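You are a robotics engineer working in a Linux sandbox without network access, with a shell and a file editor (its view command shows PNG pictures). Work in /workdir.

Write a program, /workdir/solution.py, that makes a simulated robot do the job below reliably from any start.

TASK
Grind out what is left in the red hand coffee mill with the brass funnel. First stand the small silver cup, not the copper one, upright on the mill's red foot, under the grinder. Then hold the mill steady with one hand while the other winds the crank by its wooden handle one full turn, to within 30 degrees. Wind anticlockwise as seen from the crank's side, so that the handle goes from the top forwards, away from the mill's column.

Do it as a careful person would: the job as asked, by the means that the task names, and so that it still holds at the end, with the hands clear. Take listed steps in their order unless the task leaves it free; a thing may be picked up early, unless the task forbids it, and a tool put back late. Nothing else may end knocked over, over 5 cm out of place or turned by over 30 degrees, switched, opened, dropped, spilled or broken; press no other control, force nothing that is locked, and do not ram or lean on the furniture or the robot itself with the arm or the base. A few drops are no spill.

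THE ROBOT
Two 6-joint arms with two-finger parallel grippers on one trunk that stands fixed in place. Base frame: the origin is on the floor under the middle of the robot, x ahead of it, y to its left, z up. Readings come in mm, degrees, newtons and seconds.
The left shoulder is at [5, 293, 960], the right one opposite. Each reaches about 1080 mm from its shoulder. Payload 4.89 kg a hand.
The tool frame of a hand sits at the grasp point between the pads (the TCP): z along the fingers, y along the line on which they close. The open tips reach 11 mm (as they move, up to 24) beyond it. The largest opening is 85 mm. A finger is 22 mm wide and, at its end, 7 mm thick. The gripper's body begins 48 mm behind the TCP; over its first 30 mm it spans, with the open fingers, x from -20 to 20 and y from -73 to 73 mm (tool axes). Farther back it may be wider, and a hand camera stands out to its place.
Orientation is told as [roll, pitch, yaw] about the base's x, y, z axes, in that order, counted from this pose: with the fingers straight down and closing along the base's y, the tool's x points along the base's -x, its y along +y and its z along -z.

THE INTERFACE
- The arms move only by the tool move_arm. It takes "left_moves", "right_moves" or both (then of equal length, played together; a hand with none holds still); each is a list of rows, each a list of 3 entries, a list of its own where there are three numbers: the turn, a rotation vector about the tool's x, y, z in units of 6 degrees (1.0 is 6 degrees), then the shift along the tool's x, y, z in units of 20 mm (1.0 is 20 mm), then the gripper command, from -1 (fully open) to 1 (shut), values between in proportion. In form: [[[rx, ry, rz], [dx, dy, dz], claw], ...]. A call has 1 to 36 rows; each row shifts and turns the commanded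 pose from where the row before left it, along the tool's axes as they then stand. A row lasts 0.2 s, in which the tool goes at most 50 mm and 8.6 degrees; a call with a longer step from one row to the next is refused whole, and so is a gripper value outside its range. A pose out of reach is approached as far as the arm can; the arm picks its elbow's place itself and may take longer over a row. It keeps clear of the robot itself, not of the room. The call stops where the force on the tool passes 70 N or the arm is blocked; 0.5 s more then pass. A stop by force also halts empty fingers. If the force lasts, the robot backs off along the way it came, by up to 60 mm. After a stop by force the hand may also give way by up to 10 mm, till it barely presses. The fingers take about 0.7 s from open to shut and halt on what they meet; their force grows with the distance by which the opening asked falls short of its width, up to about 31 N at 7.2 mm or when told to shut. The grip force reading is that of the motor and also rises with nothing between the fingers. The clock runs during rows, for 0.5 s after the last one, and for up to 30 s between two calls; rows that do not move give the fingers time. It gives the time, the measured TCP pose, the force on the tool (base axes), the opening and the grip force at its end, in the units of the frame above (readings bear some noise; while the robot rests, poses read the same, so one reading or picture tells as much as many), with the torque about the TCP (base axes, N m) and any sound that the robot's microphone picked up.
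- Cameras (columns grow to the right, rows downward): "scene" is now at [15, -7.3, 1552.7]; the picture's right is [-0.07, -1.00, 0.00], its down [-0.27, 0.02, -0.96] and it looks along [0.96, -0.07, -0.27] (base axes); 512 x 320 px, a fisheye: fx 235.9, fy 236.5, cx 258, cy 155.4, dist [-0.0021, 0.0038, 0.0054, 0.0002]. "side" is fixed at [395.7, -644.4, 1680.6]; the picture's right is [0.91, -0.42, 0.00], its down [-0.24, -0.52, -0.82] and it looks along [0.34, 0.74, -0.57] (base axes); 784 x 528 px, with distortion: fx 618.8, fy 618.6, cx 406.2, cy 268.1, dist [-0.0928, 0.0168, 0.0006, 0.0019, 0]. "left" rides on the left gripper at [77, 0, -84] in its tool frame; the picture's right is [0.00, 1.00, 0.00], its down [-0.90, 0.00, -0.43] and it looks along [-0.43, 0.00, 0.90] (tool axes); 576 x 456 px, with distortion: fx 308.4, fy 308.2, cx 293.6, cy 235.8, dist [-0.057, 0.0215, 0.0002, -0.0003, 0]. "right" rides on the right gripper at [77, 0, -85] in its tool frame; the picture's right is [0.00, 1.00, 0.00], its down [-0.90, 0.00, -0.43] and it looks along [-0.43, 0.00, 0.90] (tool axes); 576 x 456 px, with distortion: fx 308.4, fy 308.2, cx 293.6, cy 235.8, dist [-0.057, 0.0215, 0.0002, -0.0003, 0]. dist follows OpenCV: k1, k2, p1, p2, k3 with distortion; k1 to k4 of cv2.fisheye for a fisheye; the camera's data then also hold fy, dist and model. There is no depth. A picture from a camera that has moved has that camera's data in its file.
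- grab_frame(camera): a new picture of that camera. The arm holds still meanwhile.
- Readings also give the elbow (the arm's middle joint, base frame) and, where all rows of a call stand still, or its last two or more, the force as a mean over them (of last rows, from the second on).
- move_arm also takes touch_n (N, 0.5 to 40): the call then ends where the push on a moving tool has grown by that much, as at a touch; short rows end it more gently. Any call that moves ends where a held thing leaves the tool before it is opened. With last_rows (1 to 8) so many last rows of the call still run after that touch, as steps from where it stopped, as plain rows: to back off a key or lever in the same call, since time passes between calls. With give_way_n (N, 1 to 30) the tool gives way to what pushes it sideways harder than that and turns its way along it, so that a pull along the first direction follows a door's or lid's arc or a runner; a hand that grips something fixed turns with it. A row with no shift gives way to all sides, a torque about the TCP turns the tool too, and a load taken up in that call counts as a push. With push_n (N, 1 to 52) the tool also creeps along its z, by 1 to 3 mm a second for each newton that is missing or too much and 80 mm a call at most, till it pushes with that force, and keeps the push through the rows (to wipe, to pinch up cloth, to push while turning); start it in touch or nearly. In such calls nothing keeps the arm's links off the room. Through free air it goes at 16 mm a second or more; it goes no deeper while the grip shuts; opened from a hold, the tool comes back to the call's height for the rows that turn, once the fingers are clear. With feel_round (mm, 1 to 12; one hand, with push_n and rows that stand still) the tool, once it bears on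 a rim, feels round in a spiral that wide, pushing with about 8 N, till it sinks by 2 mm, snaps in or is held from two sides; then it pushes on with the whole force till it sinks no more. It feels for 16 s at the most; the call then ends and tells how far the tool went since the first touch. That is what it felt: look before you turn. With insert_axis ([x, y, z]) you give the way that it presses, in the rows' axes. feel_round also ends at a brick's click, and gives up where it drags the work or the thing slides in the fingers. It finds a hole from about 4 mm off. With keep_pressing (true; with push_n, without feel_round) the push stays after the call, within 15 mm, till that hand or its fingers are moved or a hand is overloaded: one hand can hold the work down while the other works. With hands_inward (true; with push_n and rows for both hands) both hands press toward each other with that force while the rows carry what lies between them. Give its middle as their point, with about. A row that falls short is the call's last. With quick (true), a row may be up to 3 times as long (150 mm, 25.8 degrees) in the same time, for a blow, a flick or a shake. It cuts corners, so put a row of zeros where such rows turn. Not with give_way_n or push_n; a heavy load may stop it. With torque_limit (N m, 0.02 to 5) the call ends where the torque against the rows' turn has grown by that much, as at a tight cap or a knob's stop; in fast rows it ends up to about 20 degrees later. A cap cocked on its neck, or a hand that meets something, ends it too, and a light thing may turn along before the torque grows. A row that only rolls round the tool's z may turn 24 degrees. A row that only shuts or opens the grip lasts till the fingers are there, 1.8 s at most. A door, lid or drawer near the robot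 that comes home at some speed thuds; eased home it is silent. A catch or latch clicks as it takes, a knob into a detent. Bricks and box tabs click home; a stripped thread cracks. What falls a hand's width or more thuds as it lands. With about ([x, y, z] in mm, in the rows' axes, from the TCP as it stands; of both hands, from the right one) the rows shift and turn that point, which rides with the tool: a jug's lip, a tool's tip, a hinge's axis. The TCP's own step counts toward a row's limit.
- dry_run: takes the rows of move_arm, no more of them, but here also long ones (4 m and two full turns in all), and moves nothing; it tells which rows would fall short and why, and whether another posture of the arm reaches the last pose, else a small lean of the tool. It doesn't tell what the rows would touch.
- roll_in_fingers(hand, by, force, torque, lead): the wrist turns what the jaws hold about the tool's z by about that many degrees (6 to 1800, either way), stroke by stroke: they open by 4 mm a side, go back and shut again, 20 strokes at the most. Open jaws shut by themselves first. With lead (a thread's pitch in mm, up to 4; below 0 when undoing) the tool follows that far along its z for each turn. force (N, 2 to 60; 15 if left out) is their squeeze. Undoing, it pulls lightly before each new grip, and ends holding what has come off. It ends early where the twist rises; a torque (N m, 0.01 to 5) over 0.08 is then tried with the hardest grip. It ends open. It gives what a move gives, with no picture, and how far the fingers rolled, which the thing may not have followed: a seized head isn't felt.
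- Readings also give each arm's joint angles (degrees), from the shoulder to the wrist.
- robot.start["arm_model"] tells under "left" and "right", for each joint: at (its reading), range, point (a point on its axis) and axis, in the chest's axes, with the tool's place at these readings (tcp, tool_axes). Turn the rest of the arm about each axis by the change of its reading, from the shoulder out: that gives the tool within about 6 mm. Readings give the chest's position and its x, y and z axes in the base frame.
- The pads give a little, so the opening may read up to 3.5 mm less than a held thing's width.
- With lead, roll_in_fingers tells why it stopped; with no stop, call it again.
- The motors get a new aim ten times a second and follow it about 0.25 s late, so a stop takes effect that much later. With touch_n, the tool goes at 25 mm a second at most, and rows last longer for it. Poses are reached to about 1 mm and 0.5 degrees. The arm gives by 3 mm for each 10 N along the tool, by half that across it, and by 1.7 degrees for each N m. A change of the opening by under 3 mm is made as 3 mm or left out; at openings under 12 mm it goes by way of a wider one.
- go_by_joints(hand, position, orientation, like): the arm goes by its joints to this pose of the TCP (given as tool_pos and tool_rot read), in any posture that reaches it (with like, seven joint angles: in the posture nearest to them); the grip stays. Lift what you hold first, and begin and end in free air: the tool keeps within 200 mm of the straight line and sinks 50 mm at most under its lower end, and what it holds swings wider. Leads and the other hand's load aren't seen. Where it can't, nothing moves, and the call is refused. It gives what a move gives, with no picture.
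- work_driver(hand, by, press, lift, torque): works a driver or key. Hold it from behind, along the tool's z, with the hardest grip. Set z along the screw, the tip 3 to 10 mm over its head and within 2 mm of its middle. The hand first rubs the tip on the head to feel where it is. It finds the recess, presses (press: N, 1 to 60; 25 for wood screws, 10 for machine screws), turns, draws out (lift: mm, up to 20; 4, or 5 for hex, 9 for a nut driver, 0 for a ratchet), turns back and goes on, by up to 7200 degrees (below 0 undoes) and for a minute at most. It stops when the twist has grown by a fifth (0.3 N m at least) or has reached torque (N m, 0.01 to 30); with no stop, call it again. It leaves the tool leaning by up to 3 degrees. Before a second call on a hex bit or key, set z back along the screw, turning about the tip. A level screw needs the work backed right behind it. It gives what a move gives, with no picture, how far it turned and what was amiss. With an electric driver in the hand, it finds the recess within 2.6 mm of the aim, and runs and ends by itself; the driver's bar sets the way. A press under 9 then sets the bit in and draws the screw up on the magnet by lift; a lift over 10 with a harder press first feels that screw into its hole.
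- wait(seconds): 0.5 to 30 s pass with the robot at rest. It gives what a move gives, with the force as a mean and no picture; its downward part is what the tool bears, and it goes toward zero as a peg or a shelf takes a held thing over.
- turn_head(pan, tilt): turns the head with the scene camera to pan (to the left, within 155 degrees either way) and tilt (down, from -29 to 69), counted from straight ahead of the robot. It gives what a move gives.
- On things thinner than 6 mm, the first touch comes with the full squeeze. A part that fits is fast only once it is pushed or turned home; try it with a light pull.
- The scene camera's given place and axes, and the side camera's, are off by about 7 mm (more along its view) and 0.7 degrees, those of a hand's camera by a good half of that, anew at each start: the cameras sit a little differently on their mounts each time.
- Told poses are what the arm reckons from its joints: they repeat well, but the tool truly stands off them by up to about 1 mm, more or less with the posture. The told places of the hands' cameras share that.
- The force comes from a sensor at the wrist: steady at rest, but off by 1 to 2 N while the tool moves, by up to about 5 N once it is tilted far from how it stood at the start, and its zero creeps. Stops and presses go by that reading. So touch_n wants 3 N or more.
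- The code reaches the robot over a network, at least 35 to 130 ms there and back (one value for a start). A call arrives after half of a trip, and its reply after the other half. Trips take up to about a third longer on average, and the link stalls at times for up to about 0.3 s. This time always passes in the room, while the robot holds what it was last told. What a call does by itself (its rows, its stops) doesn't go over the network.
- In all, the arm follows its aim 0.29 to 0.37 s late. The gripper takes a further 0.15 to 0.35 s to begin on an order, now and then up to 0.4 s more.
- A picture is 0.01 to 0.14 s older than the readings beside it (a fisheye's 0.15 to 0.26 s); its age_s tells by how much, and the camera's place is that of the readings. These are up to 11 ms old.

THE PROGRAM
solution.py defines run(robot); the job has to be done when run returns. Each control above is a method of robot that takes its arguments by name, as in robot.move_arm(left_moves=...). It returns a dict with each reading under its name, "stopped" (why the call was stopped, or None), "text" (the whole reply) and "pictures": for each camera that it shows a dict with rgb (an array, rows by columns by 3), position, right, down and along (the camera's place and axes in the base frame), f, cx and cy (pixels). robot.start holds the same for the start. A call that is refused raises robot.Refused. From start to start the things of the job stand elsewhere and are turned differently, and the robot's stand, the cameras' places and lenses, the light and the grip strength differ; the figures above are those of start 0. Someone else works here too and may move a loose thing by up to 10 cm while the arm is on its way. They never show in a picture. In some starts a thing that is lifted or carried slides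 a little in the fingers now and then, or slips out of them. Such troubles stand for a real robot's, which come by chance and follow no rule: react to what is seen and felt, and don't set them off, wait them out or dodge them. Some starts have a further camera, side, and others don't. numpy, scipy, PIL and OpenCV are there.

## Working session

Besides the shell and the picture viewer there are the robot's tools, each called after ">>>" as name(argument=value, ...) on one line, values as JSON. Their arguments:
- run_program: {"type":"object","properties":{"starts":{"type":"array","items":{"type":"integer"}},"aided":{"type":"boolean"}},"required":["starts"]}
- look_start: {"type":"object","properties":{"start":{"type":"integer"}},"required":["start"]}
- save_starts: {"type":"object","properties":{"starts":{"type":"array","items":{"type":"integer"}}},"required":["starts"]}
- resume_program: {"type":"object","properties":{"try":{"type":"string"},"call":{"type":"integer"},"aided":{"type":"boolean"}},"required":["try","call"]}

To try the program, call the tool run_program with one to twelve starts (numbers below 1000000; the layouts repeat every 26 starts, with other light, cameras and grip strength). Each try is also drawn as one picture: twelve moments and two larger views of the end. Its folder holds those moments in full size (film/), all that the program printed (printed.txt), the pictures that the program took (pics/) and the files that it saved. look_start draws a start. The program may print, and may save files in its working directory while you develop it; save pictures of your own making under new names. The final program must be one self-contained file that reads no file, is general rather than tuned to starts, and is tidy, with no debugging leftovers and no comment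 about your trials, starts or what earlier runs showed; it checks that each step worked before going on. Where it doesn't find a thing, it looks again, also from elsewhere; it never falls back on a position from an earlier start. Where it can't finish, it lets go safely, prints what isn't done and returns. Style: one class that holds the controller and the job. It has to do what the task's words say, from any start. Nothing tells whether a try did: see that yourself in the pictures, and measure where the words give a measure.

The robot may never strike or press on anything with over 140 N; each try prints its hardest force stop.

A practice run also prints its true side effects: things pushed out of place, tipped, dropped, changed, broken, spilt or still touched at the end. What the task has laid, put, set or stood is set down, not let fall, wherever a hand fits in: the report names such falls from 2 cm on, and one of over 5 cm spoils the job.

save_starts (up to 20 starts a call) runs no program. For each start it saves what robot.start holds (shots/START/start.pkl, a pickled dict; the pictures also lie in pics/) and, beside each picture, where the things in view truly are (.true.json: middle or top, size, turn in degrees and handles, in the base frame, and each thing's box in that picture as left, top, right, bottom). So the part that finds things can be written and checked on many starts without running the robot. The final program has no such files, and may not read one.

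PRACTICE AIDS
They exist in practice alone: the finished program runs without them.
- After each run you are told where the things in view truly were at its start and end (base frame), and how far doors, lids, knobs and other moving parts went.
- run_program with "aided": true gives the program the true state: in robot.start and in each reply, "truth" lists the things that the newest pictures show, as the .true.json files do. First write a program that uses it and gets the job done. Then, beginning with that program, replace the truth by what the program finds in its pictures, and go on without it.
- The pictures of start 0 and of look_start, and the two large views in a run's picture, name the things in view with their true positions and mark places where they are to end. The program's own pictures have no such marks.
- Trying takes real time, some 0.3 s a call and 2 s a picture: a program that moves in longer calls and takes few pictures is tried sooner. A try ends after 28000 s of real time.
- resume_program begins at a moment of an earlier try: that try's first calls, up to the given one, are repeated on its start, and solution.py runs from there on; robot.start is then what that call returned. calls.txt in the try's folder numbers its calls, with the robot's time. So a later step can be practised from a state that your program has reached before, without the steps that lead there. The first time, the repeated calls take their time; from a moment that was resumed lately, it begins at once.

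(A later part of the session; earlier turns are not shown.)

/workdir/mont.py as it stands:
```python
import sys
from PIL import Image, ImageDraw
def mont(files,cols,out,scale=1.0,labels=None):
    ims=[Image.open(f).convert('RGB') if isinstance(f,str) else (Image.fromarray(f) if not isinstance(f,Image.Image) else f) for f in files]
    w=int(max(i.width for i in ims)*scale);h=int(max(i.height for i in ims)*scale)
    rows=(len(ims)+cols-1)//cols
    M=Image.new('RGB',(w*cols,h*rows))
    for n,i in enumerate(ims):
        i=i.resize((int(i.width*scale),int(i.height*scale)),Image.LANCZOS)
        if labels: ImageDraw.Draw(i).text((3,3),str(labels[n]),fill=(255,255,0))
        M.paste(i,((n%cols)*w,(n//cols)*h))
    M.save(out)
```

View /workdir/v/a.png

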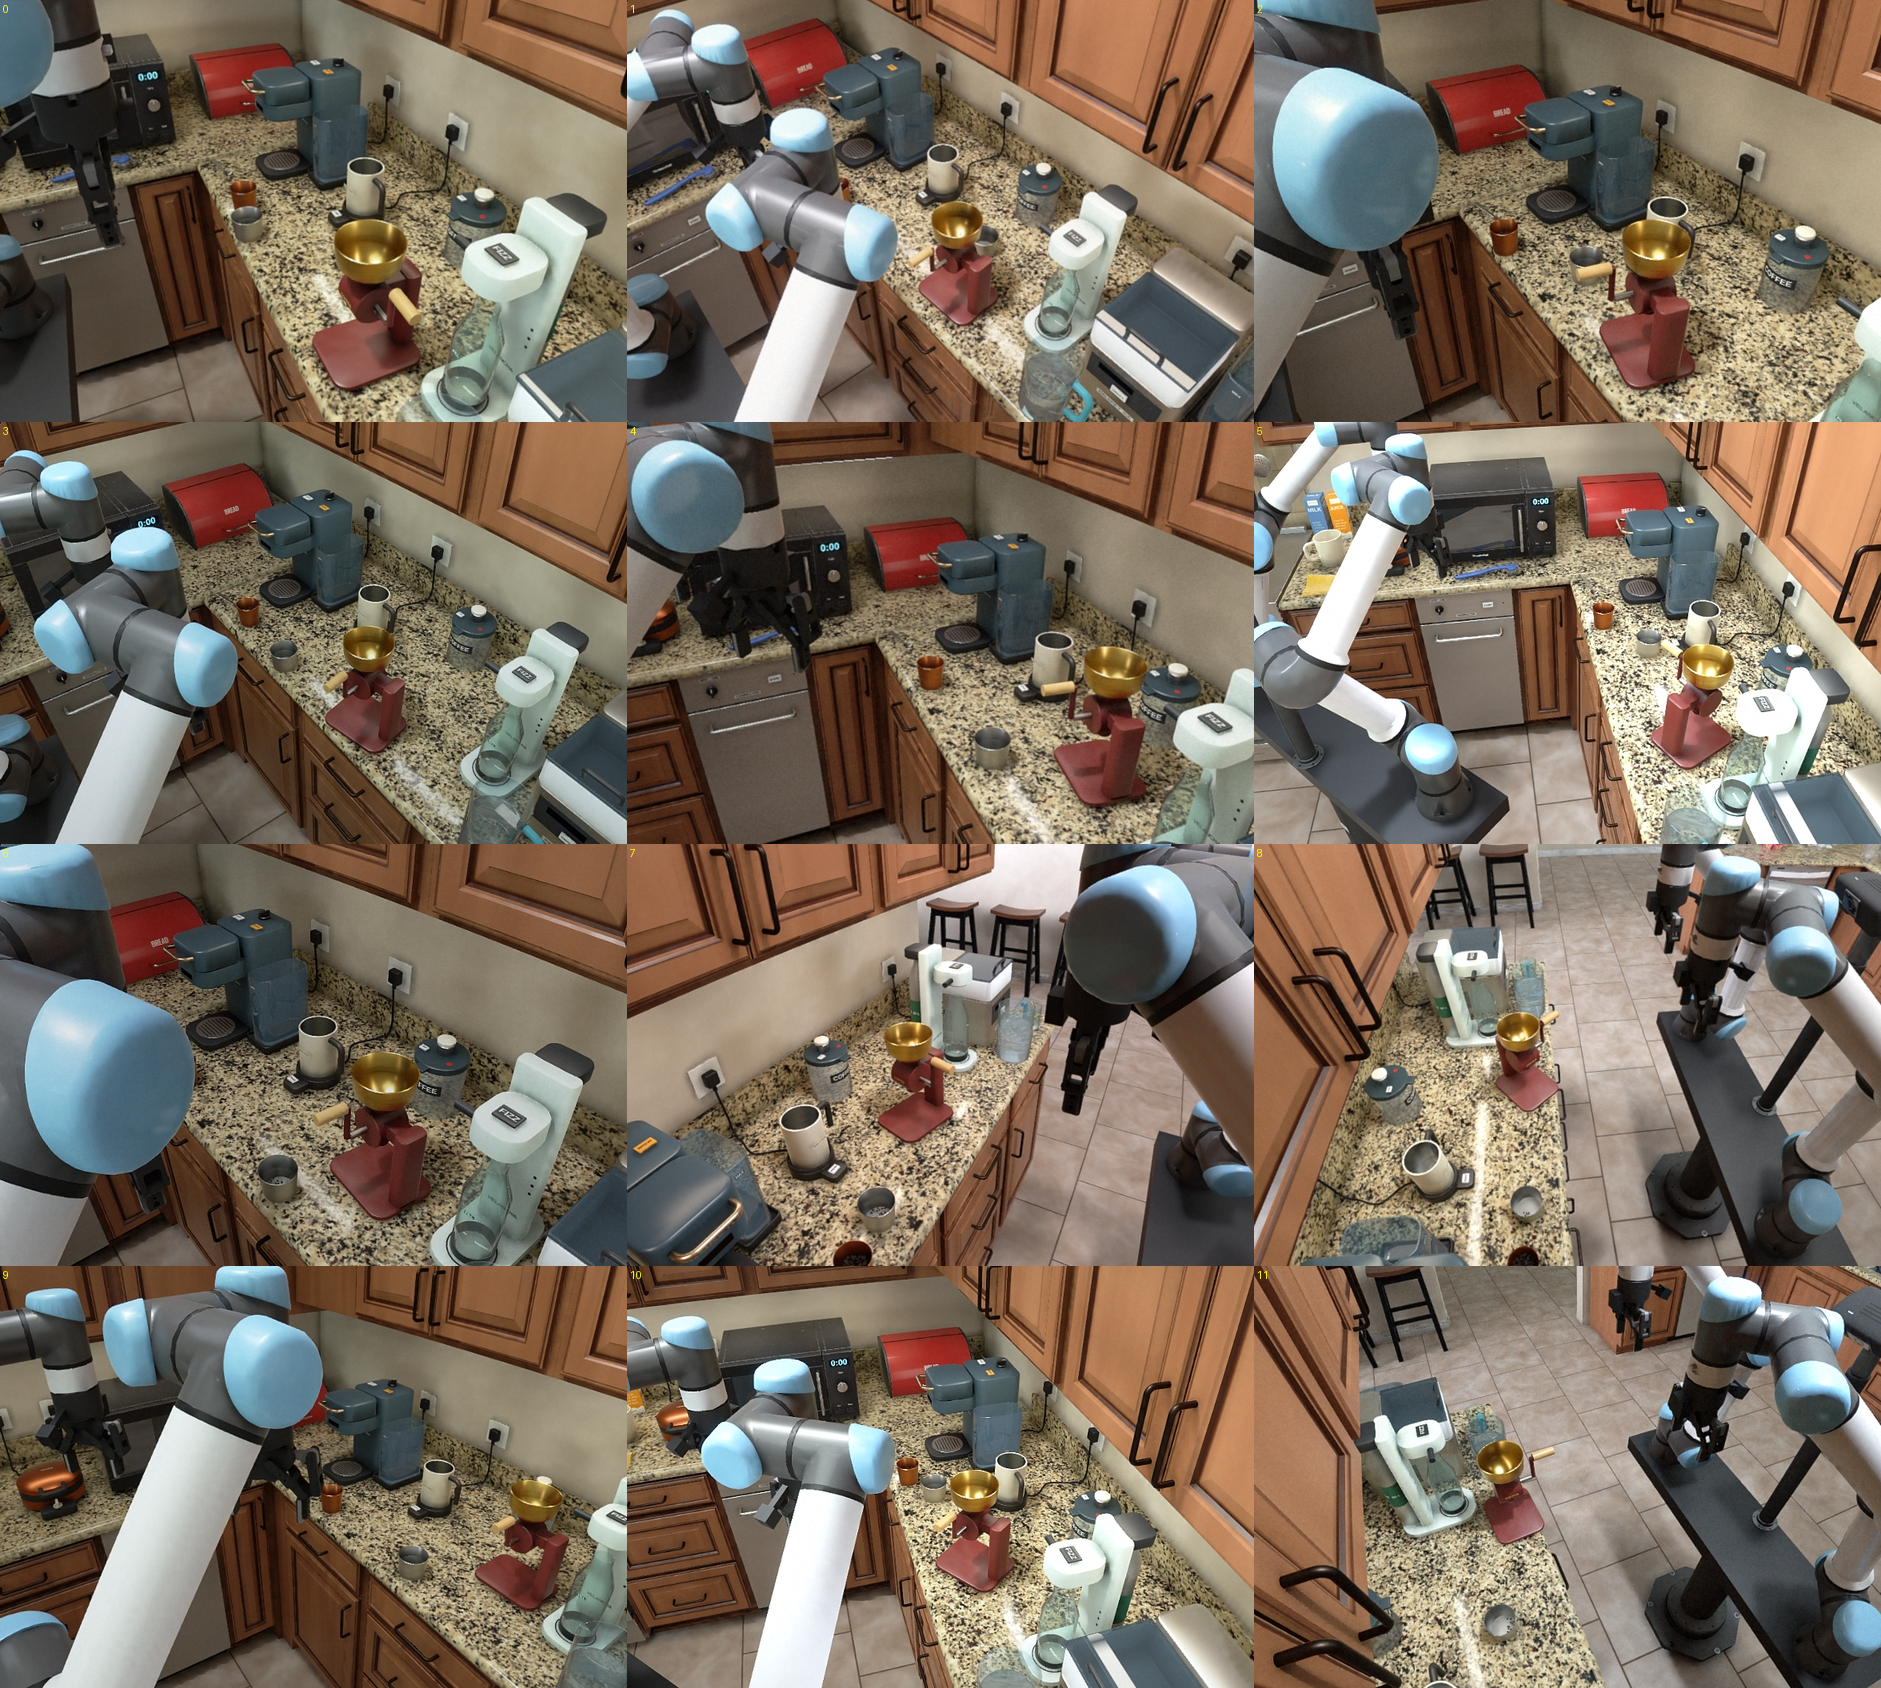

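View /workdir/v/b.png

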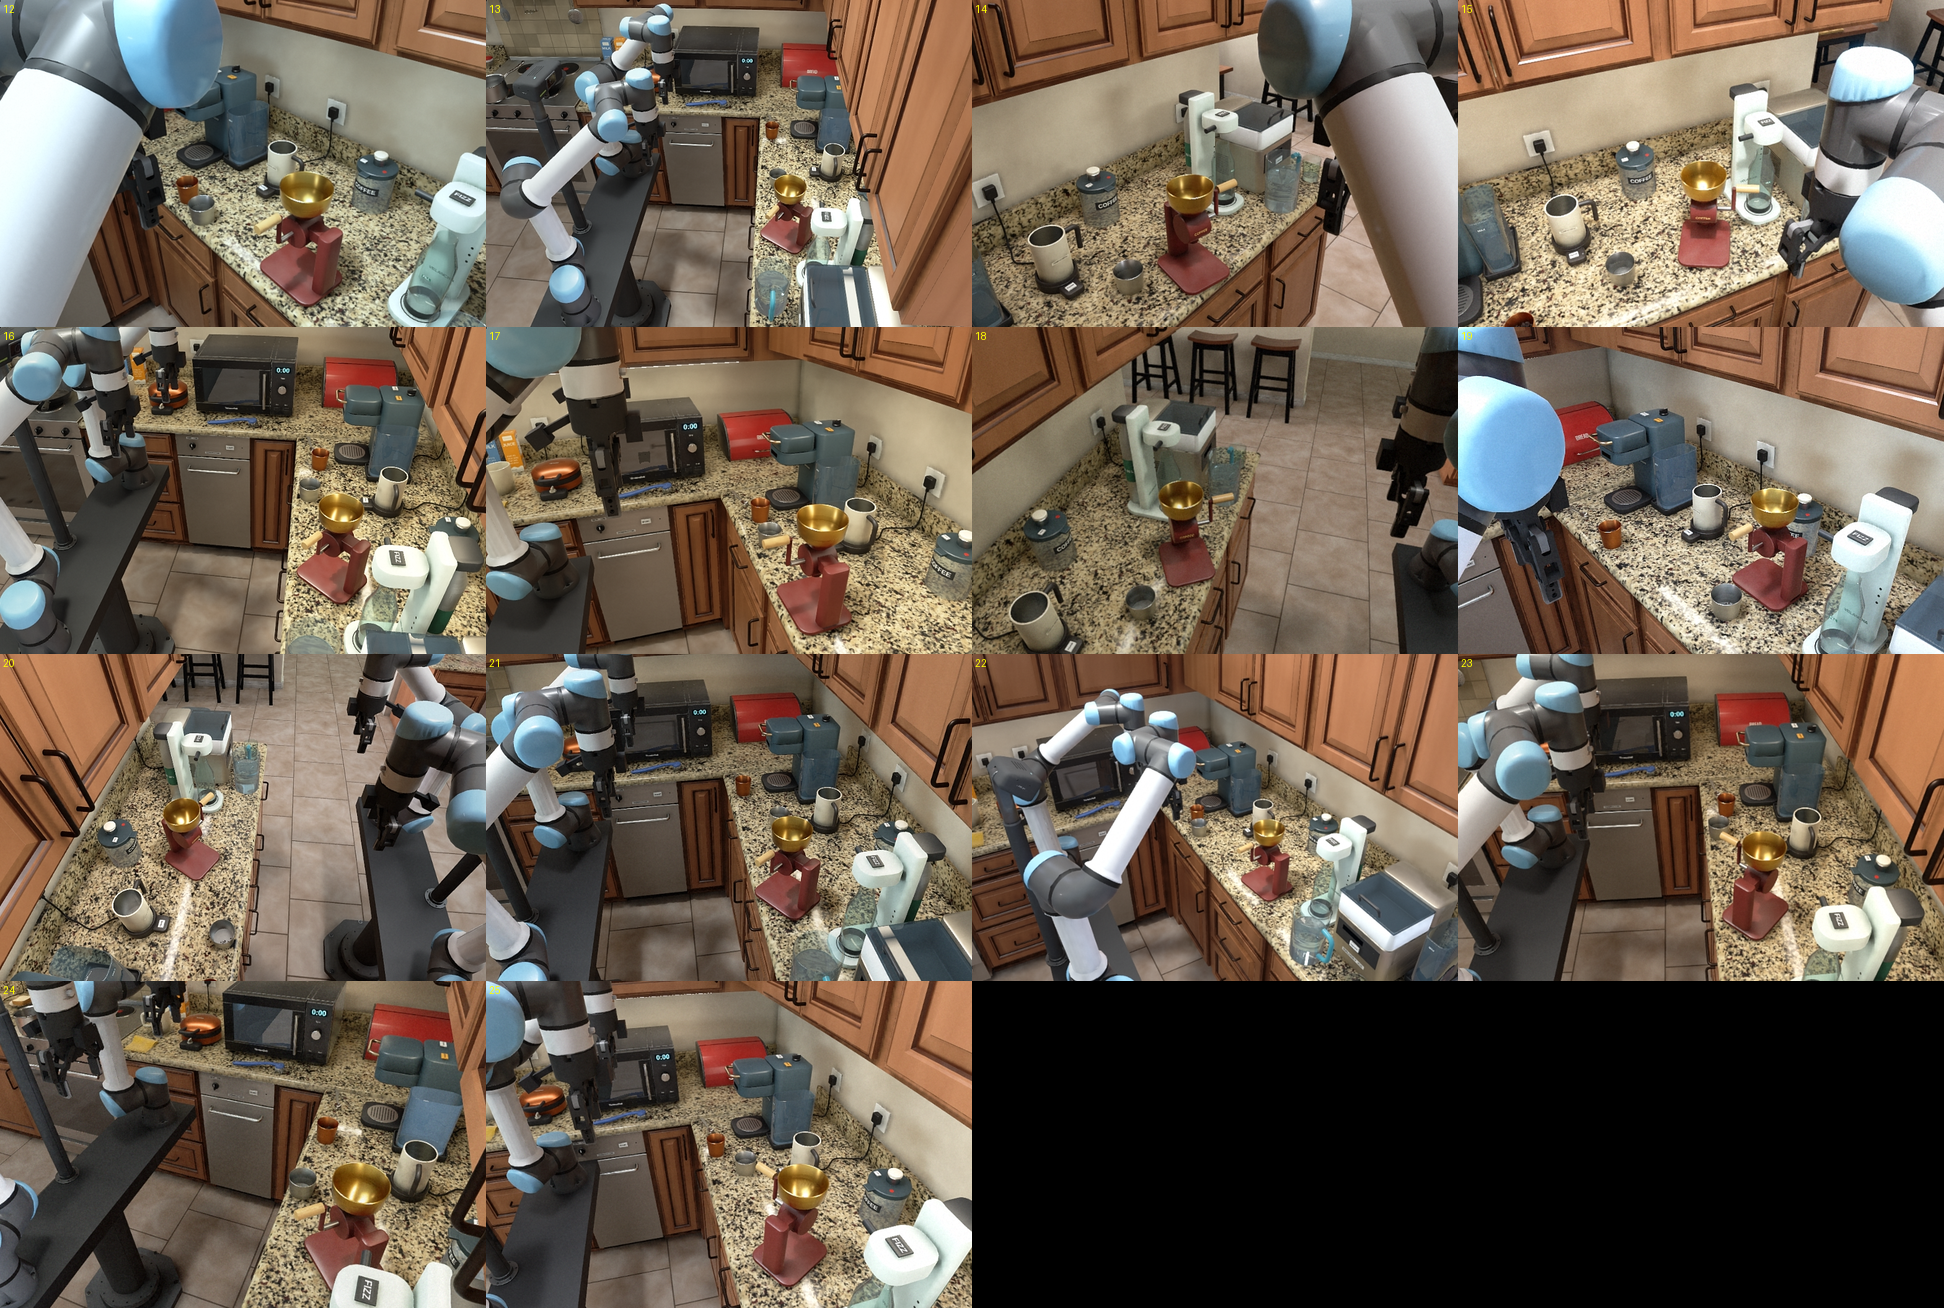

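```bash
cd /workdir; python3 -c "
from mont import mont
import json
from PIL import Image
mont([f'shots/{s}/pics/000_scene.png' for s in range(26)],4,'v/a.png',0.95,list(range(26)))
ims=[];L=[]
for s in [0,2,4,6,7,8,12,14,15,17,19,23]:
    T={t['name']:t for t in json.load(open(f'shots/{s}/pics/000_side.true.json'))['things']}
    b=T['coffee mill']['box'];cx=(b[0]+b[2])//2;cy=(b[1]+b[3])//2
    ims.append(Image.open(f'shots/{s}/pics/000_side.png').crop((cx-120,cy-130,cx+120,cy+130)));L.append(s)
mont(ims,4,'v/b.png',2,L)
"
```

```text
(no output)
```

View /workdir/v/a.png

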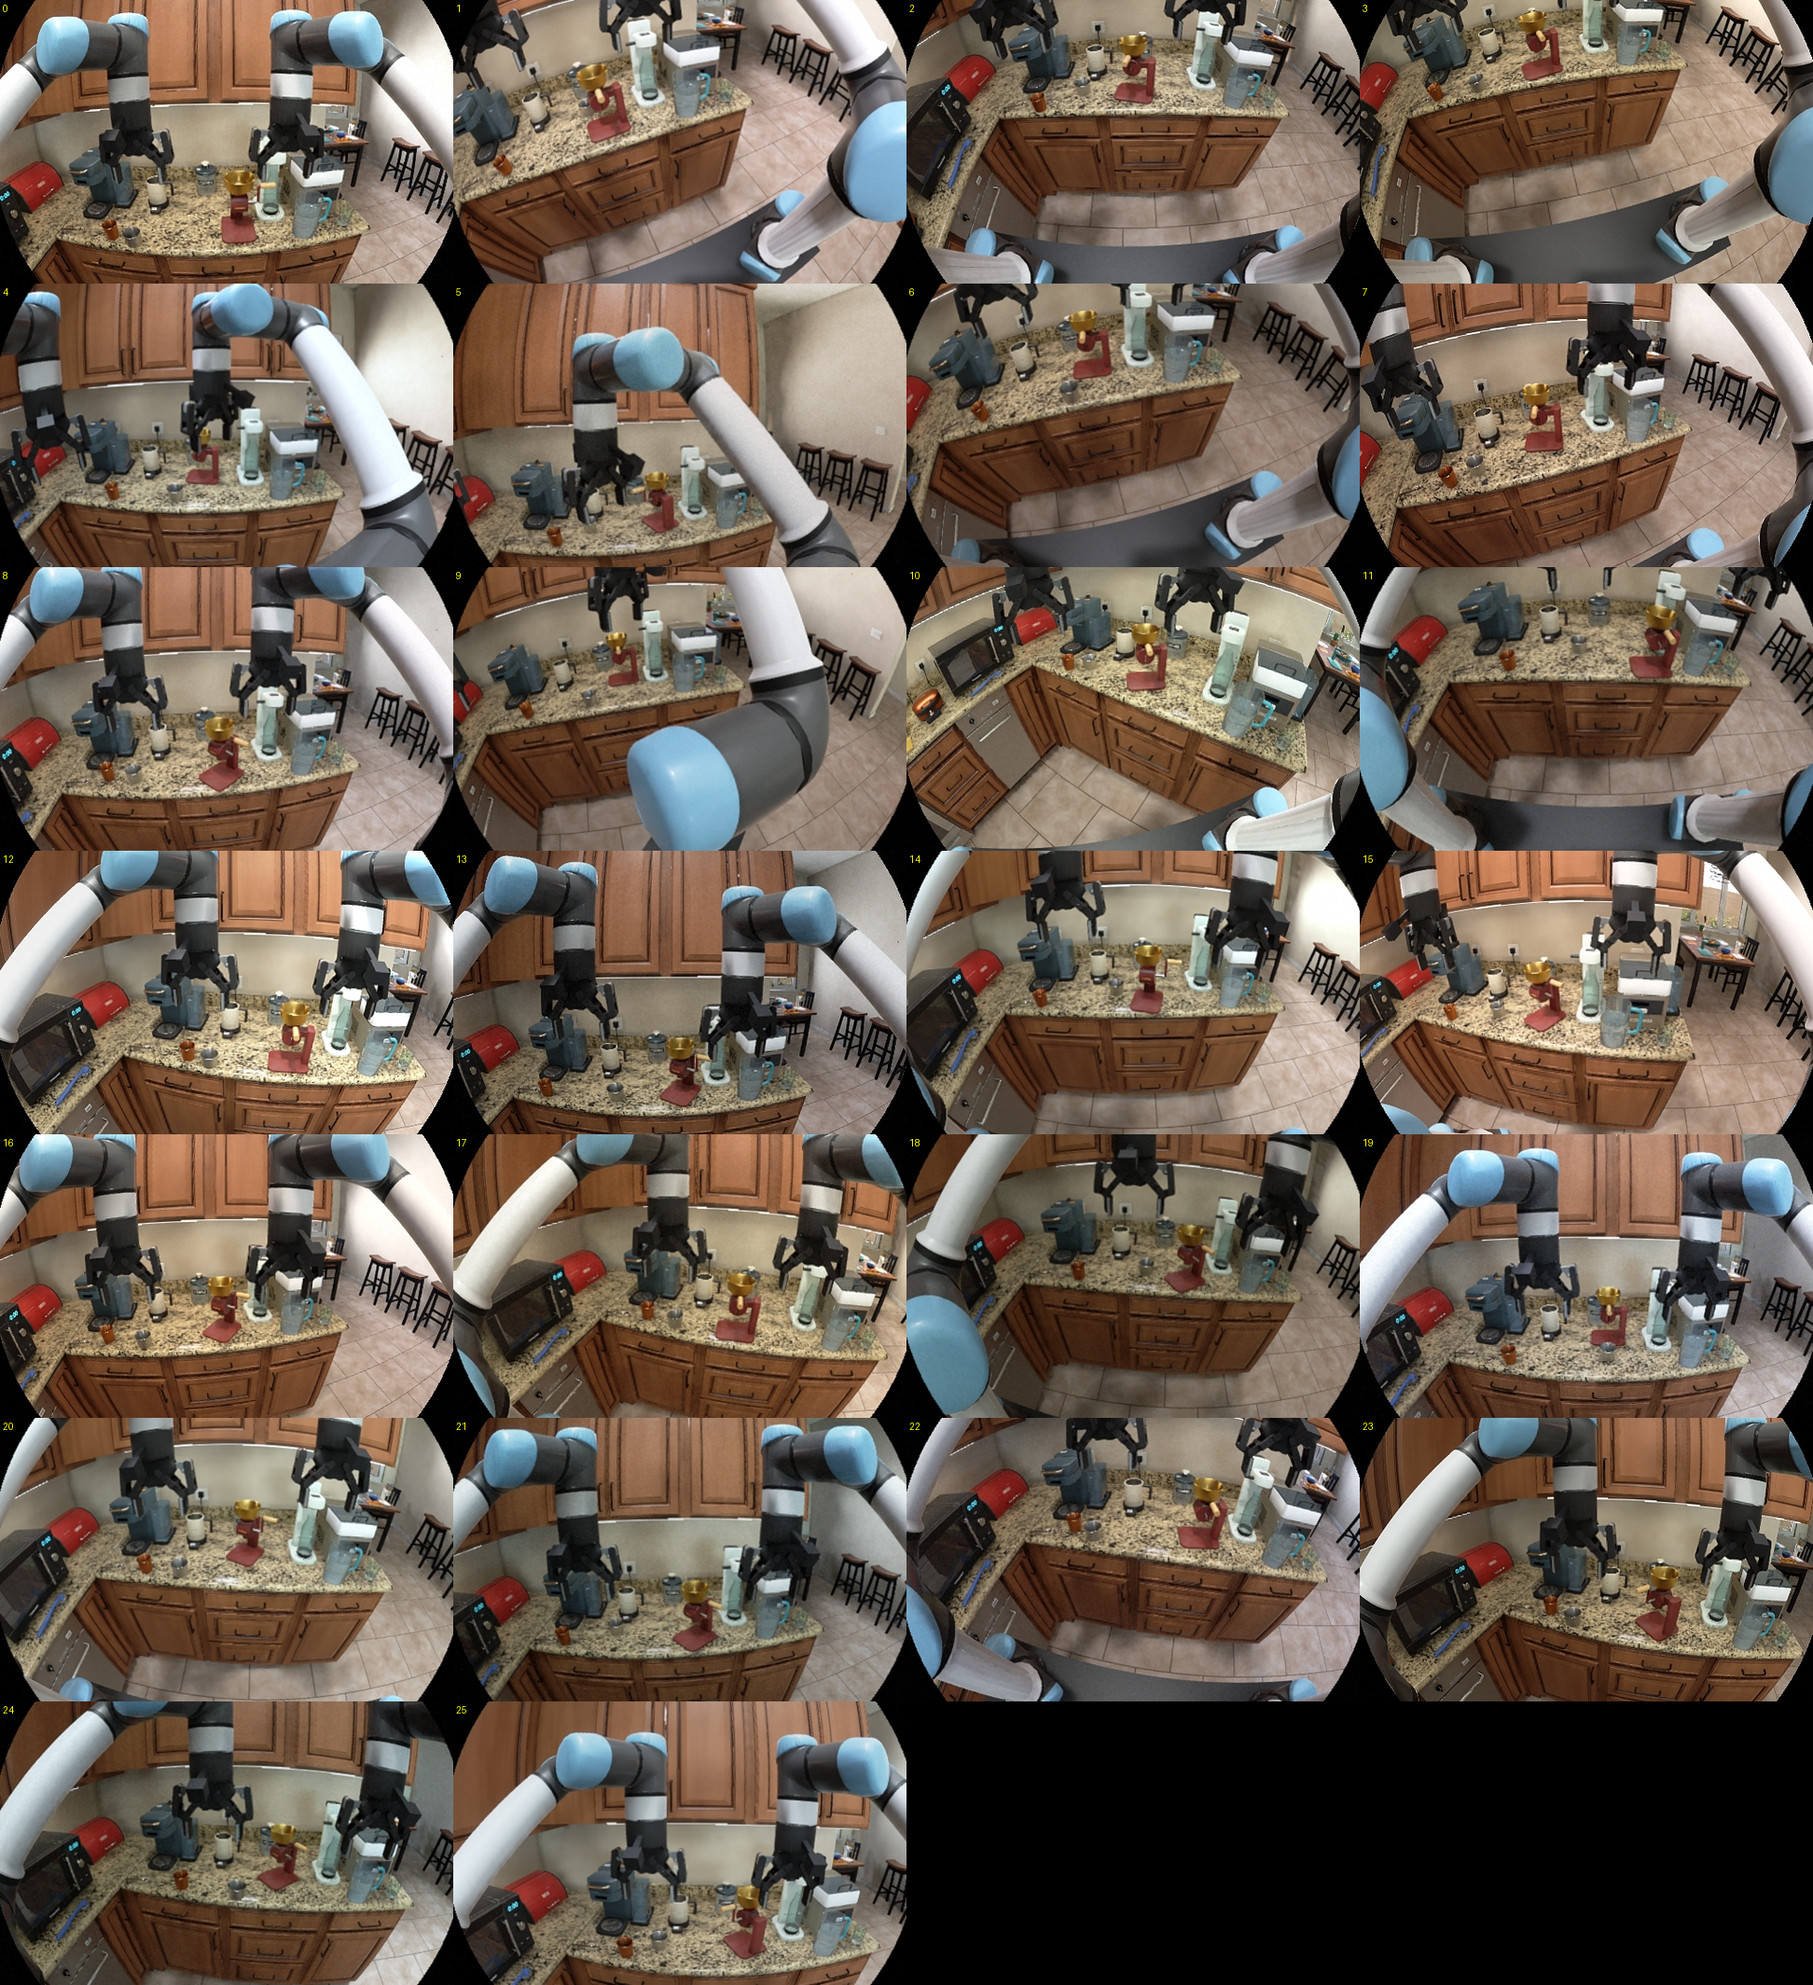

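View /workdir/v/b.png

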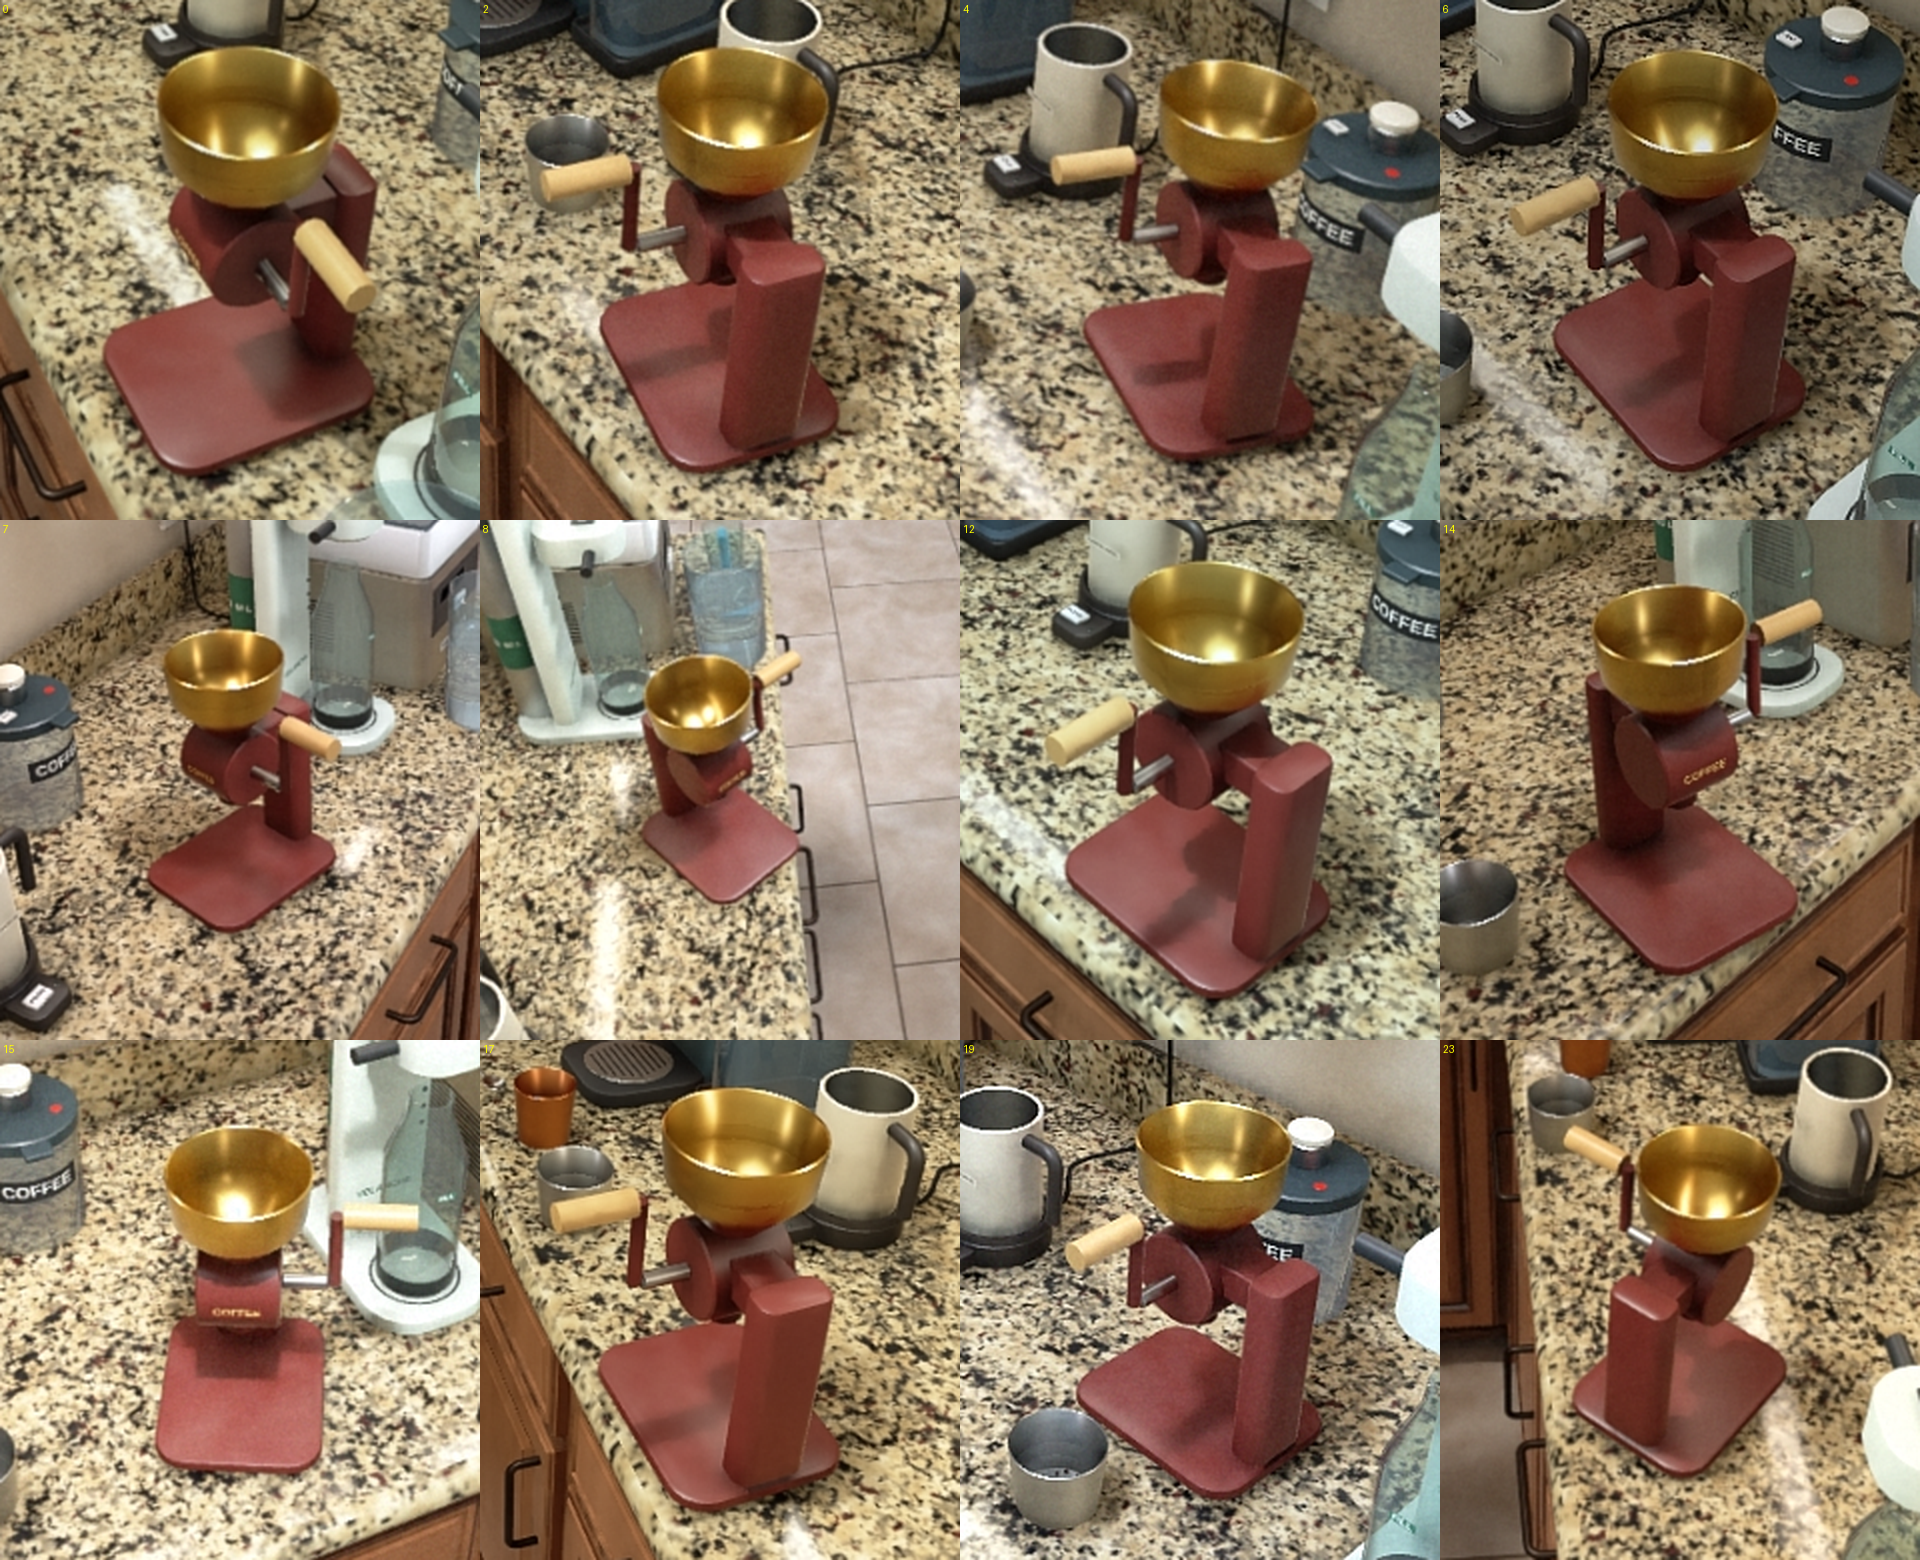

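```bash
cd /workdir; python3 -c "
import pickle
for s in range(26):
    st=pickle.load(open(f'shots/{s}/start.pkl','rb'))
    print(s,st['chest axes'][0],st['left_tool_rot'],st['right_tool_rot'],st['left_joint angles'],st['right_joint angles'],st['arm_model']['left']['point'][0],st['arm_model']['right']['point'][0],st['pictures']['scene']['position'])
st=pickle.load(open(f'shots/9/start.pkl','rb'));print(st['text']);print(st['arm_model'])
"
```

```text
0 [1.0, -0.0004, 0.0] [-0.1, 0.0, 0.0] [0.0, -0.1, -0.1] [23.4, -3.7, 0.0, 56.7, 53.0, 89.9, 23.5] [23.4, -3.7, 0.0, 56.7, 53.1, 90.0, 23.5] [60.0, 420.0, 0.0] [60.0, -420.0, 0.0] [  15.    -7.3 1552.7]
1 [1.0, -0.0004, 0.0] [0.0, 0.0, 0.0] [0.0, 0.0, 0.0] [24.2, -0.4, 0.0, 49.4, 49.0, 90.0, 24.2] [24.5, -2.5, 0.0, 55.6, 53.1, 90.0, 24.5] [60.0, 420.0, 0.0] [60.0, -420.0, 0.0] [  -7.   -38.2 1504.5]
2 [1.0, -0.0004, 0.0] [-0.1, 0.0, -0.1] [0.0, 0.0, -0.1] [16.0, -11.8, 0.0, 63.2, 51.5, 89.9, 15.9] [25.6, -1.0, 0.0, 54.2, 53.1, 90.0, 25.7] [60.0, 420.0, 0.0] [60.0, -420.0, 0.0] [-1.1000e+00 -1.0000e+00  1.4997e+03]
3 [1.0, -0.0004, 0.0] [0.0, 0.0, 0.0] [0.0, 0.0, 0.0] [21.0, -6.5, 0.0, 59.2, 52.7, 90.0, 21.0] [26.1, -0.5, 0.0, 53.7, 53.2, 90.0, 26.1] [60.0, 420.0, 0.0] [60.0, -420.0, 0.0] [  -9.7  -19.9 1491.4]
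4 [1.0, 0.0, 0.0] [0.0, 0.0, 0.0] [-0.1, -0.2, 0.0] [44.0, 30.2, 0.0, 11.6, 41.8, 90.0, 44.0] [-25.5, -26.4, 0.0, 71.0, 44.8, 90.0, -25.5] [60.0, 420.0, 0.0] [60.0, -420.0, 0.0] [ -19.9  -76.8 1552.5]
5 [1.0, 0.0, 0.0] [0.0, 0.0, 0.0] [0.1, 0.0, 0.1] [39.0, 18.4, 0.0, 30.7, 49.1, 90.0, 39.0] [-7.1, -28.8, 0.0, 71.7, 42.8, 89.9, -7.3] [60.0, 420.0, 0.0] [60.0, -420.0, 0.0] [ -38.2  -88.2 1569.2]
6 [1.0, -0.0004, 0.0] [0.0, 0.0, 0.0] [0.1, -0.1, 0.0] [26.2, -0.4, 0.0, 53.6, 53.2, 90.0, 26.2] [22.6, -4.8, 0.0, 57.6, 53.0, 89.9, 22.6] [60.0, 420.0, 0.0] [60.0, -420.0, 0.0] [  -6.6  -21.1 1495.7]
7 [1.0, 0.0, 0.0] [-0.1, 0.0, 0.0] [0.0, 0.0, 0.0] [23.0, -4.3, 0.0, 57.3, 53.0, 90.0, 23.0] [13.8, -13.9, 0.0, 64.8, 50.8, 90.0, 13.8] [60.0, 420.0, 0.0] [60.0, -420.0, 0.0] [   2.6  -38.4 1524.3]
8 [1.0, -0.0004, 0.0] [0.0, 0.0, 0.0] [0.0, 0.0, 0.0] [26.4, -0.1, 0.0, 53.3, 53.2, 90.0, 26.3] [23.0, -2.2, 0.0, 51.5, 49.3, 90.0, 22.9] [60.0, 420.0, 0.0] [60.0, -420.0, 0.0] [  13.6  -15.2 1544.2]
9 [1.0, 0.0, 0.0] [0.0, 0.0, 0.0] [0.0, 0.0, 0.0] [40.5, 21.1, 0.0, 26.7, 47.8, 90.0, 40.4] [-35.3, -24.7, 0.0, 60.0, 35.4, 90.0, -35.3] [60.0, 420.0, 0.0] [60.0, -420.0, 0.0] [ -41.   -83.  1518.2]
10 [1.0, 0.0, 0.0] [0.0, 0.0, 0.0] [0.0, 0.0, 0.0] [31.5, 6.7, 0.0, 46.0, 52.7, 90.0, 31.6] [14.3, -13.4, 0.0, 64.5, 51.1, 90.0, 14.3] [60.0, 420.0, 0.0] [60.0, -420.0, 0.0] [ 1.100e+00 -2.140e+01  1.508e+03]
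11 [1.0, -0.0004, 0.0] [0.0, 0.1, 0.0] [0.0, -0.1, 0.0] [36.1, 13.4, 0.0, 37.7, 51.0, 89.9, 36.1] [-7.5, -14.2, 0.0, 58.8, 44.7, 90.0, -7.5] [60.0, 420.0, 0.0] [60.0, -420.0, 0.0] [-3.6000e+00  1.3000e+00  1.4961e+03]
12 [1.0, -0.0004, 0.0] [-0.1, 0.0, 0.0] [0.0, 0.0, 0.0] [23.4, -3.7, 0.0, 56.7, 53.1, 89.9, 23.5] [24.1, -3.0, 0.0, 56.1, 53.0, 90.0, 24.1] [60.0, 420.0, 0.0] [60.0, -420.0, 0.0] [  12.7   19.4 1542.8]
13 [1.0, -0.0004, 0.0] [0.0, 0.0, -0.1] [0.0, 0.0, -0.1] [22.9, 0.8, 0.0, 43.7, 44.5, 90.0, 22.8] [23.5, -3.7, 0.0, 56.7, 53.0, 90.0, 23.5] [60.0, 420.0, 0.0] [60.0, -420.0, 0.0] [  14.6   -7.4 1564.3]
14 [1.0, 0.0, 0.0] [-0.1, 0.0, 0.0] [0.0, 0.0, 0.1] [25.9, 3.7, 0.0, 41.9, 45.7, 90.0, 25.9] [16.6, -11.3, 0.0, 63.0, 51.7, 90.0, 16.5] [60.0, 420.0, 0.0] [60.0, -420.0, 0.0] [9.8000e+00 1.3000e+00 1.5219e+03]
15 [1.0, 0.0, 0.0] [0.0, -0.1, 0.0] [0.0, 0.0, 0.0] [-23.8, -23.0, 0.0, 64.2, 41.3, 90.0, -23.7] [36.6, 14.1, 0.0, 36.9, 50.9, 90.0, 36.5] [60.0, 420.0, 0.0] [60.0, -420.0, 0.0] [  11.    14.  1529.3]
16 [1.0, 0.0, 0.0] [0.0, 0.1, 0.0] [0.2, -0.1, -0.3] [27.2, 1.0, 0.0, 52.3, 53.1, 90.0, 27.2] [18.2, -9.5, 0.0, 61.5, 52.2, 89.8, 18.5] [60.0, 420.0, 0.0] [60.0, -420.0, 0.0] [  13.6  -15.9 1545.9]
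17 [1.0, -0.0004, 0.0] [0.0, -0.1, 0.0] [0.0, 0.0, 0.0] [21.7, -5.7, 0.0, 58.3, 52.8, 90.0, 21.7] [26.6, 0.2, 0.0, 53.1, 53.3, 90.0, 26.7] [60.0, 420.0, 0.0] [60.0, -420.0, 0.0] [   9.9   30.2 1542.1]
18 [1.0, -0.0004, 0.0] [0.0, 0.1, 0.0] [0.0, 0.0, -0.1] [32.5, 12.3, 0.0, 33.1, 45.3, 89.9, 32.5] [16.2, -11.6, 0.0, 63.2, 51.6, 90.0, 16.3] [60.0, 420.0, 0.0] [60.0, -420.0, 0.0] [   8.9    9.8 1520.9]
19 [1.0, -0.0004, 0.0] [0.0, 0.0, 0.0] [0.0, 0.0, -0.1] [26.4, -0.1, 0.0, 53.3, 53.2, 90.0, 26.4] [20.0, -7.6, 0.0, 60.1, 52.5, 90.0, 20.0] [60.0, 420.0, 0.0] [60.0, -420.0, 0.0] [  15.2    4.2 1551.9]
20 [1.0, -0.0004, 0.0] [0.0, -0.1, 0.1] [0.0, 0.0, 0.0] [21.1, -6.3, 0.0, 59.0, 52.8, 90.0, 21.2] [22.6, -2.0, 0.0, 50.3, 48.3, 90.0, 22.6] [60.0, 420.0, 0.0] [60.0, -420.0, 0.0] [   8.6    6.8 1519.5]
21 [1.0, -0.0004, 0.0] [0.0, -0.1, 0.0] [0.0, 0.0, -0.1] [23.2, -4.0, 0.0, 56.9, 53.0, 90.0, 23.3] [15.2, -12.6, 0.0, 63.8, 51.3, 90.0, 15.3] [60.0, 420.0, 0.0] [60.0, -420.0, 0.0] [  14.8   -9.  1552.6]
22 [1.0, -0.0004, 0.0] [0.0, 0.0, -0.1] [0.0, 0.1, 0.0] [23.4, -3.8, 0.0, 56.8, 53.0, 90.0, 23.3] [22.0, -3.0, 0.0, 51.9, 48.9, 89.9, 22.0] [60.0, 420.0, 0.0] [60.0, -420.0, 0.0] [1.0000e-01 1.5900e+01 1.5042e+03]
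23 [1.0, 0.0, 0.0] [-0.1, 0.1, 0.3] [-0.1, -0.1, 0.0] [19.2, -8.4, 0.0, 60.7, 52.3, 89.9, 19.5] [26.8, 0.3, 0.0, 52.9, 53.2, 90.1, 26.8] [60.0, 420.0, 0.0] [60.0, -420.0, 0.0] [   9.1   32.6 1542.6]
24 [1.0, -0.0004, 0.0] [0.0, 0.0, -0.1] [0.0, 0.0, -0.1] [27.5, 1.3, 0.0, 51.8, 53.1, 90.0, 27.5] [18.4, -9.3, 0.0, 61.4, 52.1, 90.0, 18.5] [60.0, 420.0, 0.0] [60.0, -420.0, 0.0] [  12.5   15.8 1537.2]
25 [1.0, -0.0004, 0.0] [0.0, 0.0, -0.1] [0.0, 0.0, -0.1] [27.5, 1.2, 0.0, 52.0, 53.1, 90.0, 27.4] [21.4, -6.1, 0.0, 58.9, 52.8, 90.0, 21.4] [60.0, 420.0, 0.0] [60.0, -420.0, 0.0] [  14.7    9.3 1559.8]
time: 0.0
left_tool_pos: [386.1, -34.7, 1377.9]
left_tool_rot: [0.0, 0.0, 0.0]
left_contact_force: [0.0, 0.0, 0.0]
left_torque: [0.0, 0.0, 0.0]
left_width: 85.0
left_grasp_force: 0.0
left_joint angles: [40.5, 21.1, 0.0, 26.7, 47.8, 90.0, 40.4]
left_elbow: [172.0, 315.2, 1357.0]
right_tool_pos: [259.3, -397.3, 1423.6]
right_tool_rot: [0.0, 0.0, 0.0]
right_contact_force: [0.0, 0.0, 0.0]
right_torque: [0.0, 0.0, 0.0]
right_width: 85.0
right_grasp_force: 0.0
right_joint angles: [-35.3, -24.7, 0.0, 60.0, 35.4, 90.0, -35.3]
right_elbow: [-81.1, -312.0, 1346.0]
chest position: [0.0, 0.1, 960.1]
chest axes: [[1.0, 0.0, 0.0], [0.0, 1.0, 0.0], [0.0, 0.0, 1.0]]
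head pan, tilt: [-61.5, 35.6]
{'left': {'at': [40.48, 21.1, 0.0, 26.69, 47.78, 90.0, 40.45], 'range': [[-170.0, 170.0], [-95.0, 112.0], [0.0, 0.0], [2.0, 164.0], [-66.0, 273.0], [-170.0, 170.0], [-175.0, 175.0]], 'point': [[60.0, 420.0, 0.0], [-29.6, 315.0, 0.0], [-29.6, 315.0, 0.0], [171.8, 315.4, 396.5], [392.7, 126.9, 659.9], [310.2, 30.3, 659.9], [386.3, -34.6, 559.9]], 'axis': [[0.0, 0.0, -1.0], [0.6492, 0.7607, 0.0], [0.0, 0.0, 0.0], [0.6492, 0.7607, 0.0], [-0.6492, -0.7607, 0.0], [0.7607, -0.6492, 0.0], [0.0001, 0.0, 1.0]], 'slides': [False, False, False, False, False, False, False], 'tcp': [386.3, -34.6, 417.9], 'tool_axes': [[-1.0, 0.0006, 0.0001], [0.0006, 1.0, 0.0], [-0.0001, 0.0, -1.0]]}, 'right': {'at': [-35.31, -24.66, 0.0, 60.03, 35.37, 90.04, -35.35], 'range': [[-170.0, 170.0], [-95.0, 112.0], [0.0, 0.0], [2.0, 164.0], [-66.0, 273.0], [-170.0, 170.0], [-175.0, 175.0]], 'point': [[60.0, -420.0, 0.0], [139.8, -307.4, 0.0], [139.8, -307.4, 0.0], [-80.6, -311.8, 386.3], [104.6, -443.0, 705.9], [178.0, -339.4, 705.9], [259.5, -397.2, 605.9]], 'axis': [[0.0, 0.0, 1.0], [0.578, 0.816, 0.0], [0.0, 0.0, 0.0], [0.578, 0.816, 0.0], [-0.578, -0.816, 0.0], [-0.816, 0.578, 0.0001], [-0.0006, -0.0006, -1.0]], 'slides': [False, False, False, False, False, False, False], 'tcp': [259.4, -397.3, 463.8], 'tool_axes': [[-1.0, -0.0006, 0.0006], [-0.0006, 1.0, -0.0006], [-0.0006, -0.0006, -1.0]]}}
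```

>>> look_start(start=9)

```text
time: 0.0
left_tool_pos: [386.1, -34.7, 1377.9]
left_tool_rot: [0.0, 0.0, 0.0]
left_contact_force: [0.0, 0.0, 0.0]
left_torque: [0.0, 0.0, 0.0]
left_width: 85.0
left_grasp_force: 0.0
left_joint angles: [40.5, 21.1, 0.0, 26.7, 47.8, 90.0, 40.4]
left_elbow: [172.0, 315.2, 1357.0]
right_tool_pos: [259.3, -397.3, 1423.6]
right_tool_rot: [0.0, 0.0, 0.0]
right_contact_force: [0.0, 0.0, 0.0]
right_torque: [0.0, 0.0, 0.0]
right_width: 85.0
right_grasp_force: 0.0
right_joint angles: [-35.3, -24.7, 0.0, 60.0, 35.4, 90.0, -35.3]
right_elbow: [-81.1, -312.0, 1346.0]
chest position: [0.0, 0.1, 960.1]
chest axes: [[1.0, 0.0, 0.0], [0.0, 1.0, 0.0], [0.0, 0.0, 1.0]]
head pan, tilt: [-61.5, 35.6]
pictures: runs/003_start9/pics/000_scene.png, runs/003_start9/pics/000_right.png, runs/003_start9/pics/000_left.png, runs/003_start9/pics/000_side.png
```

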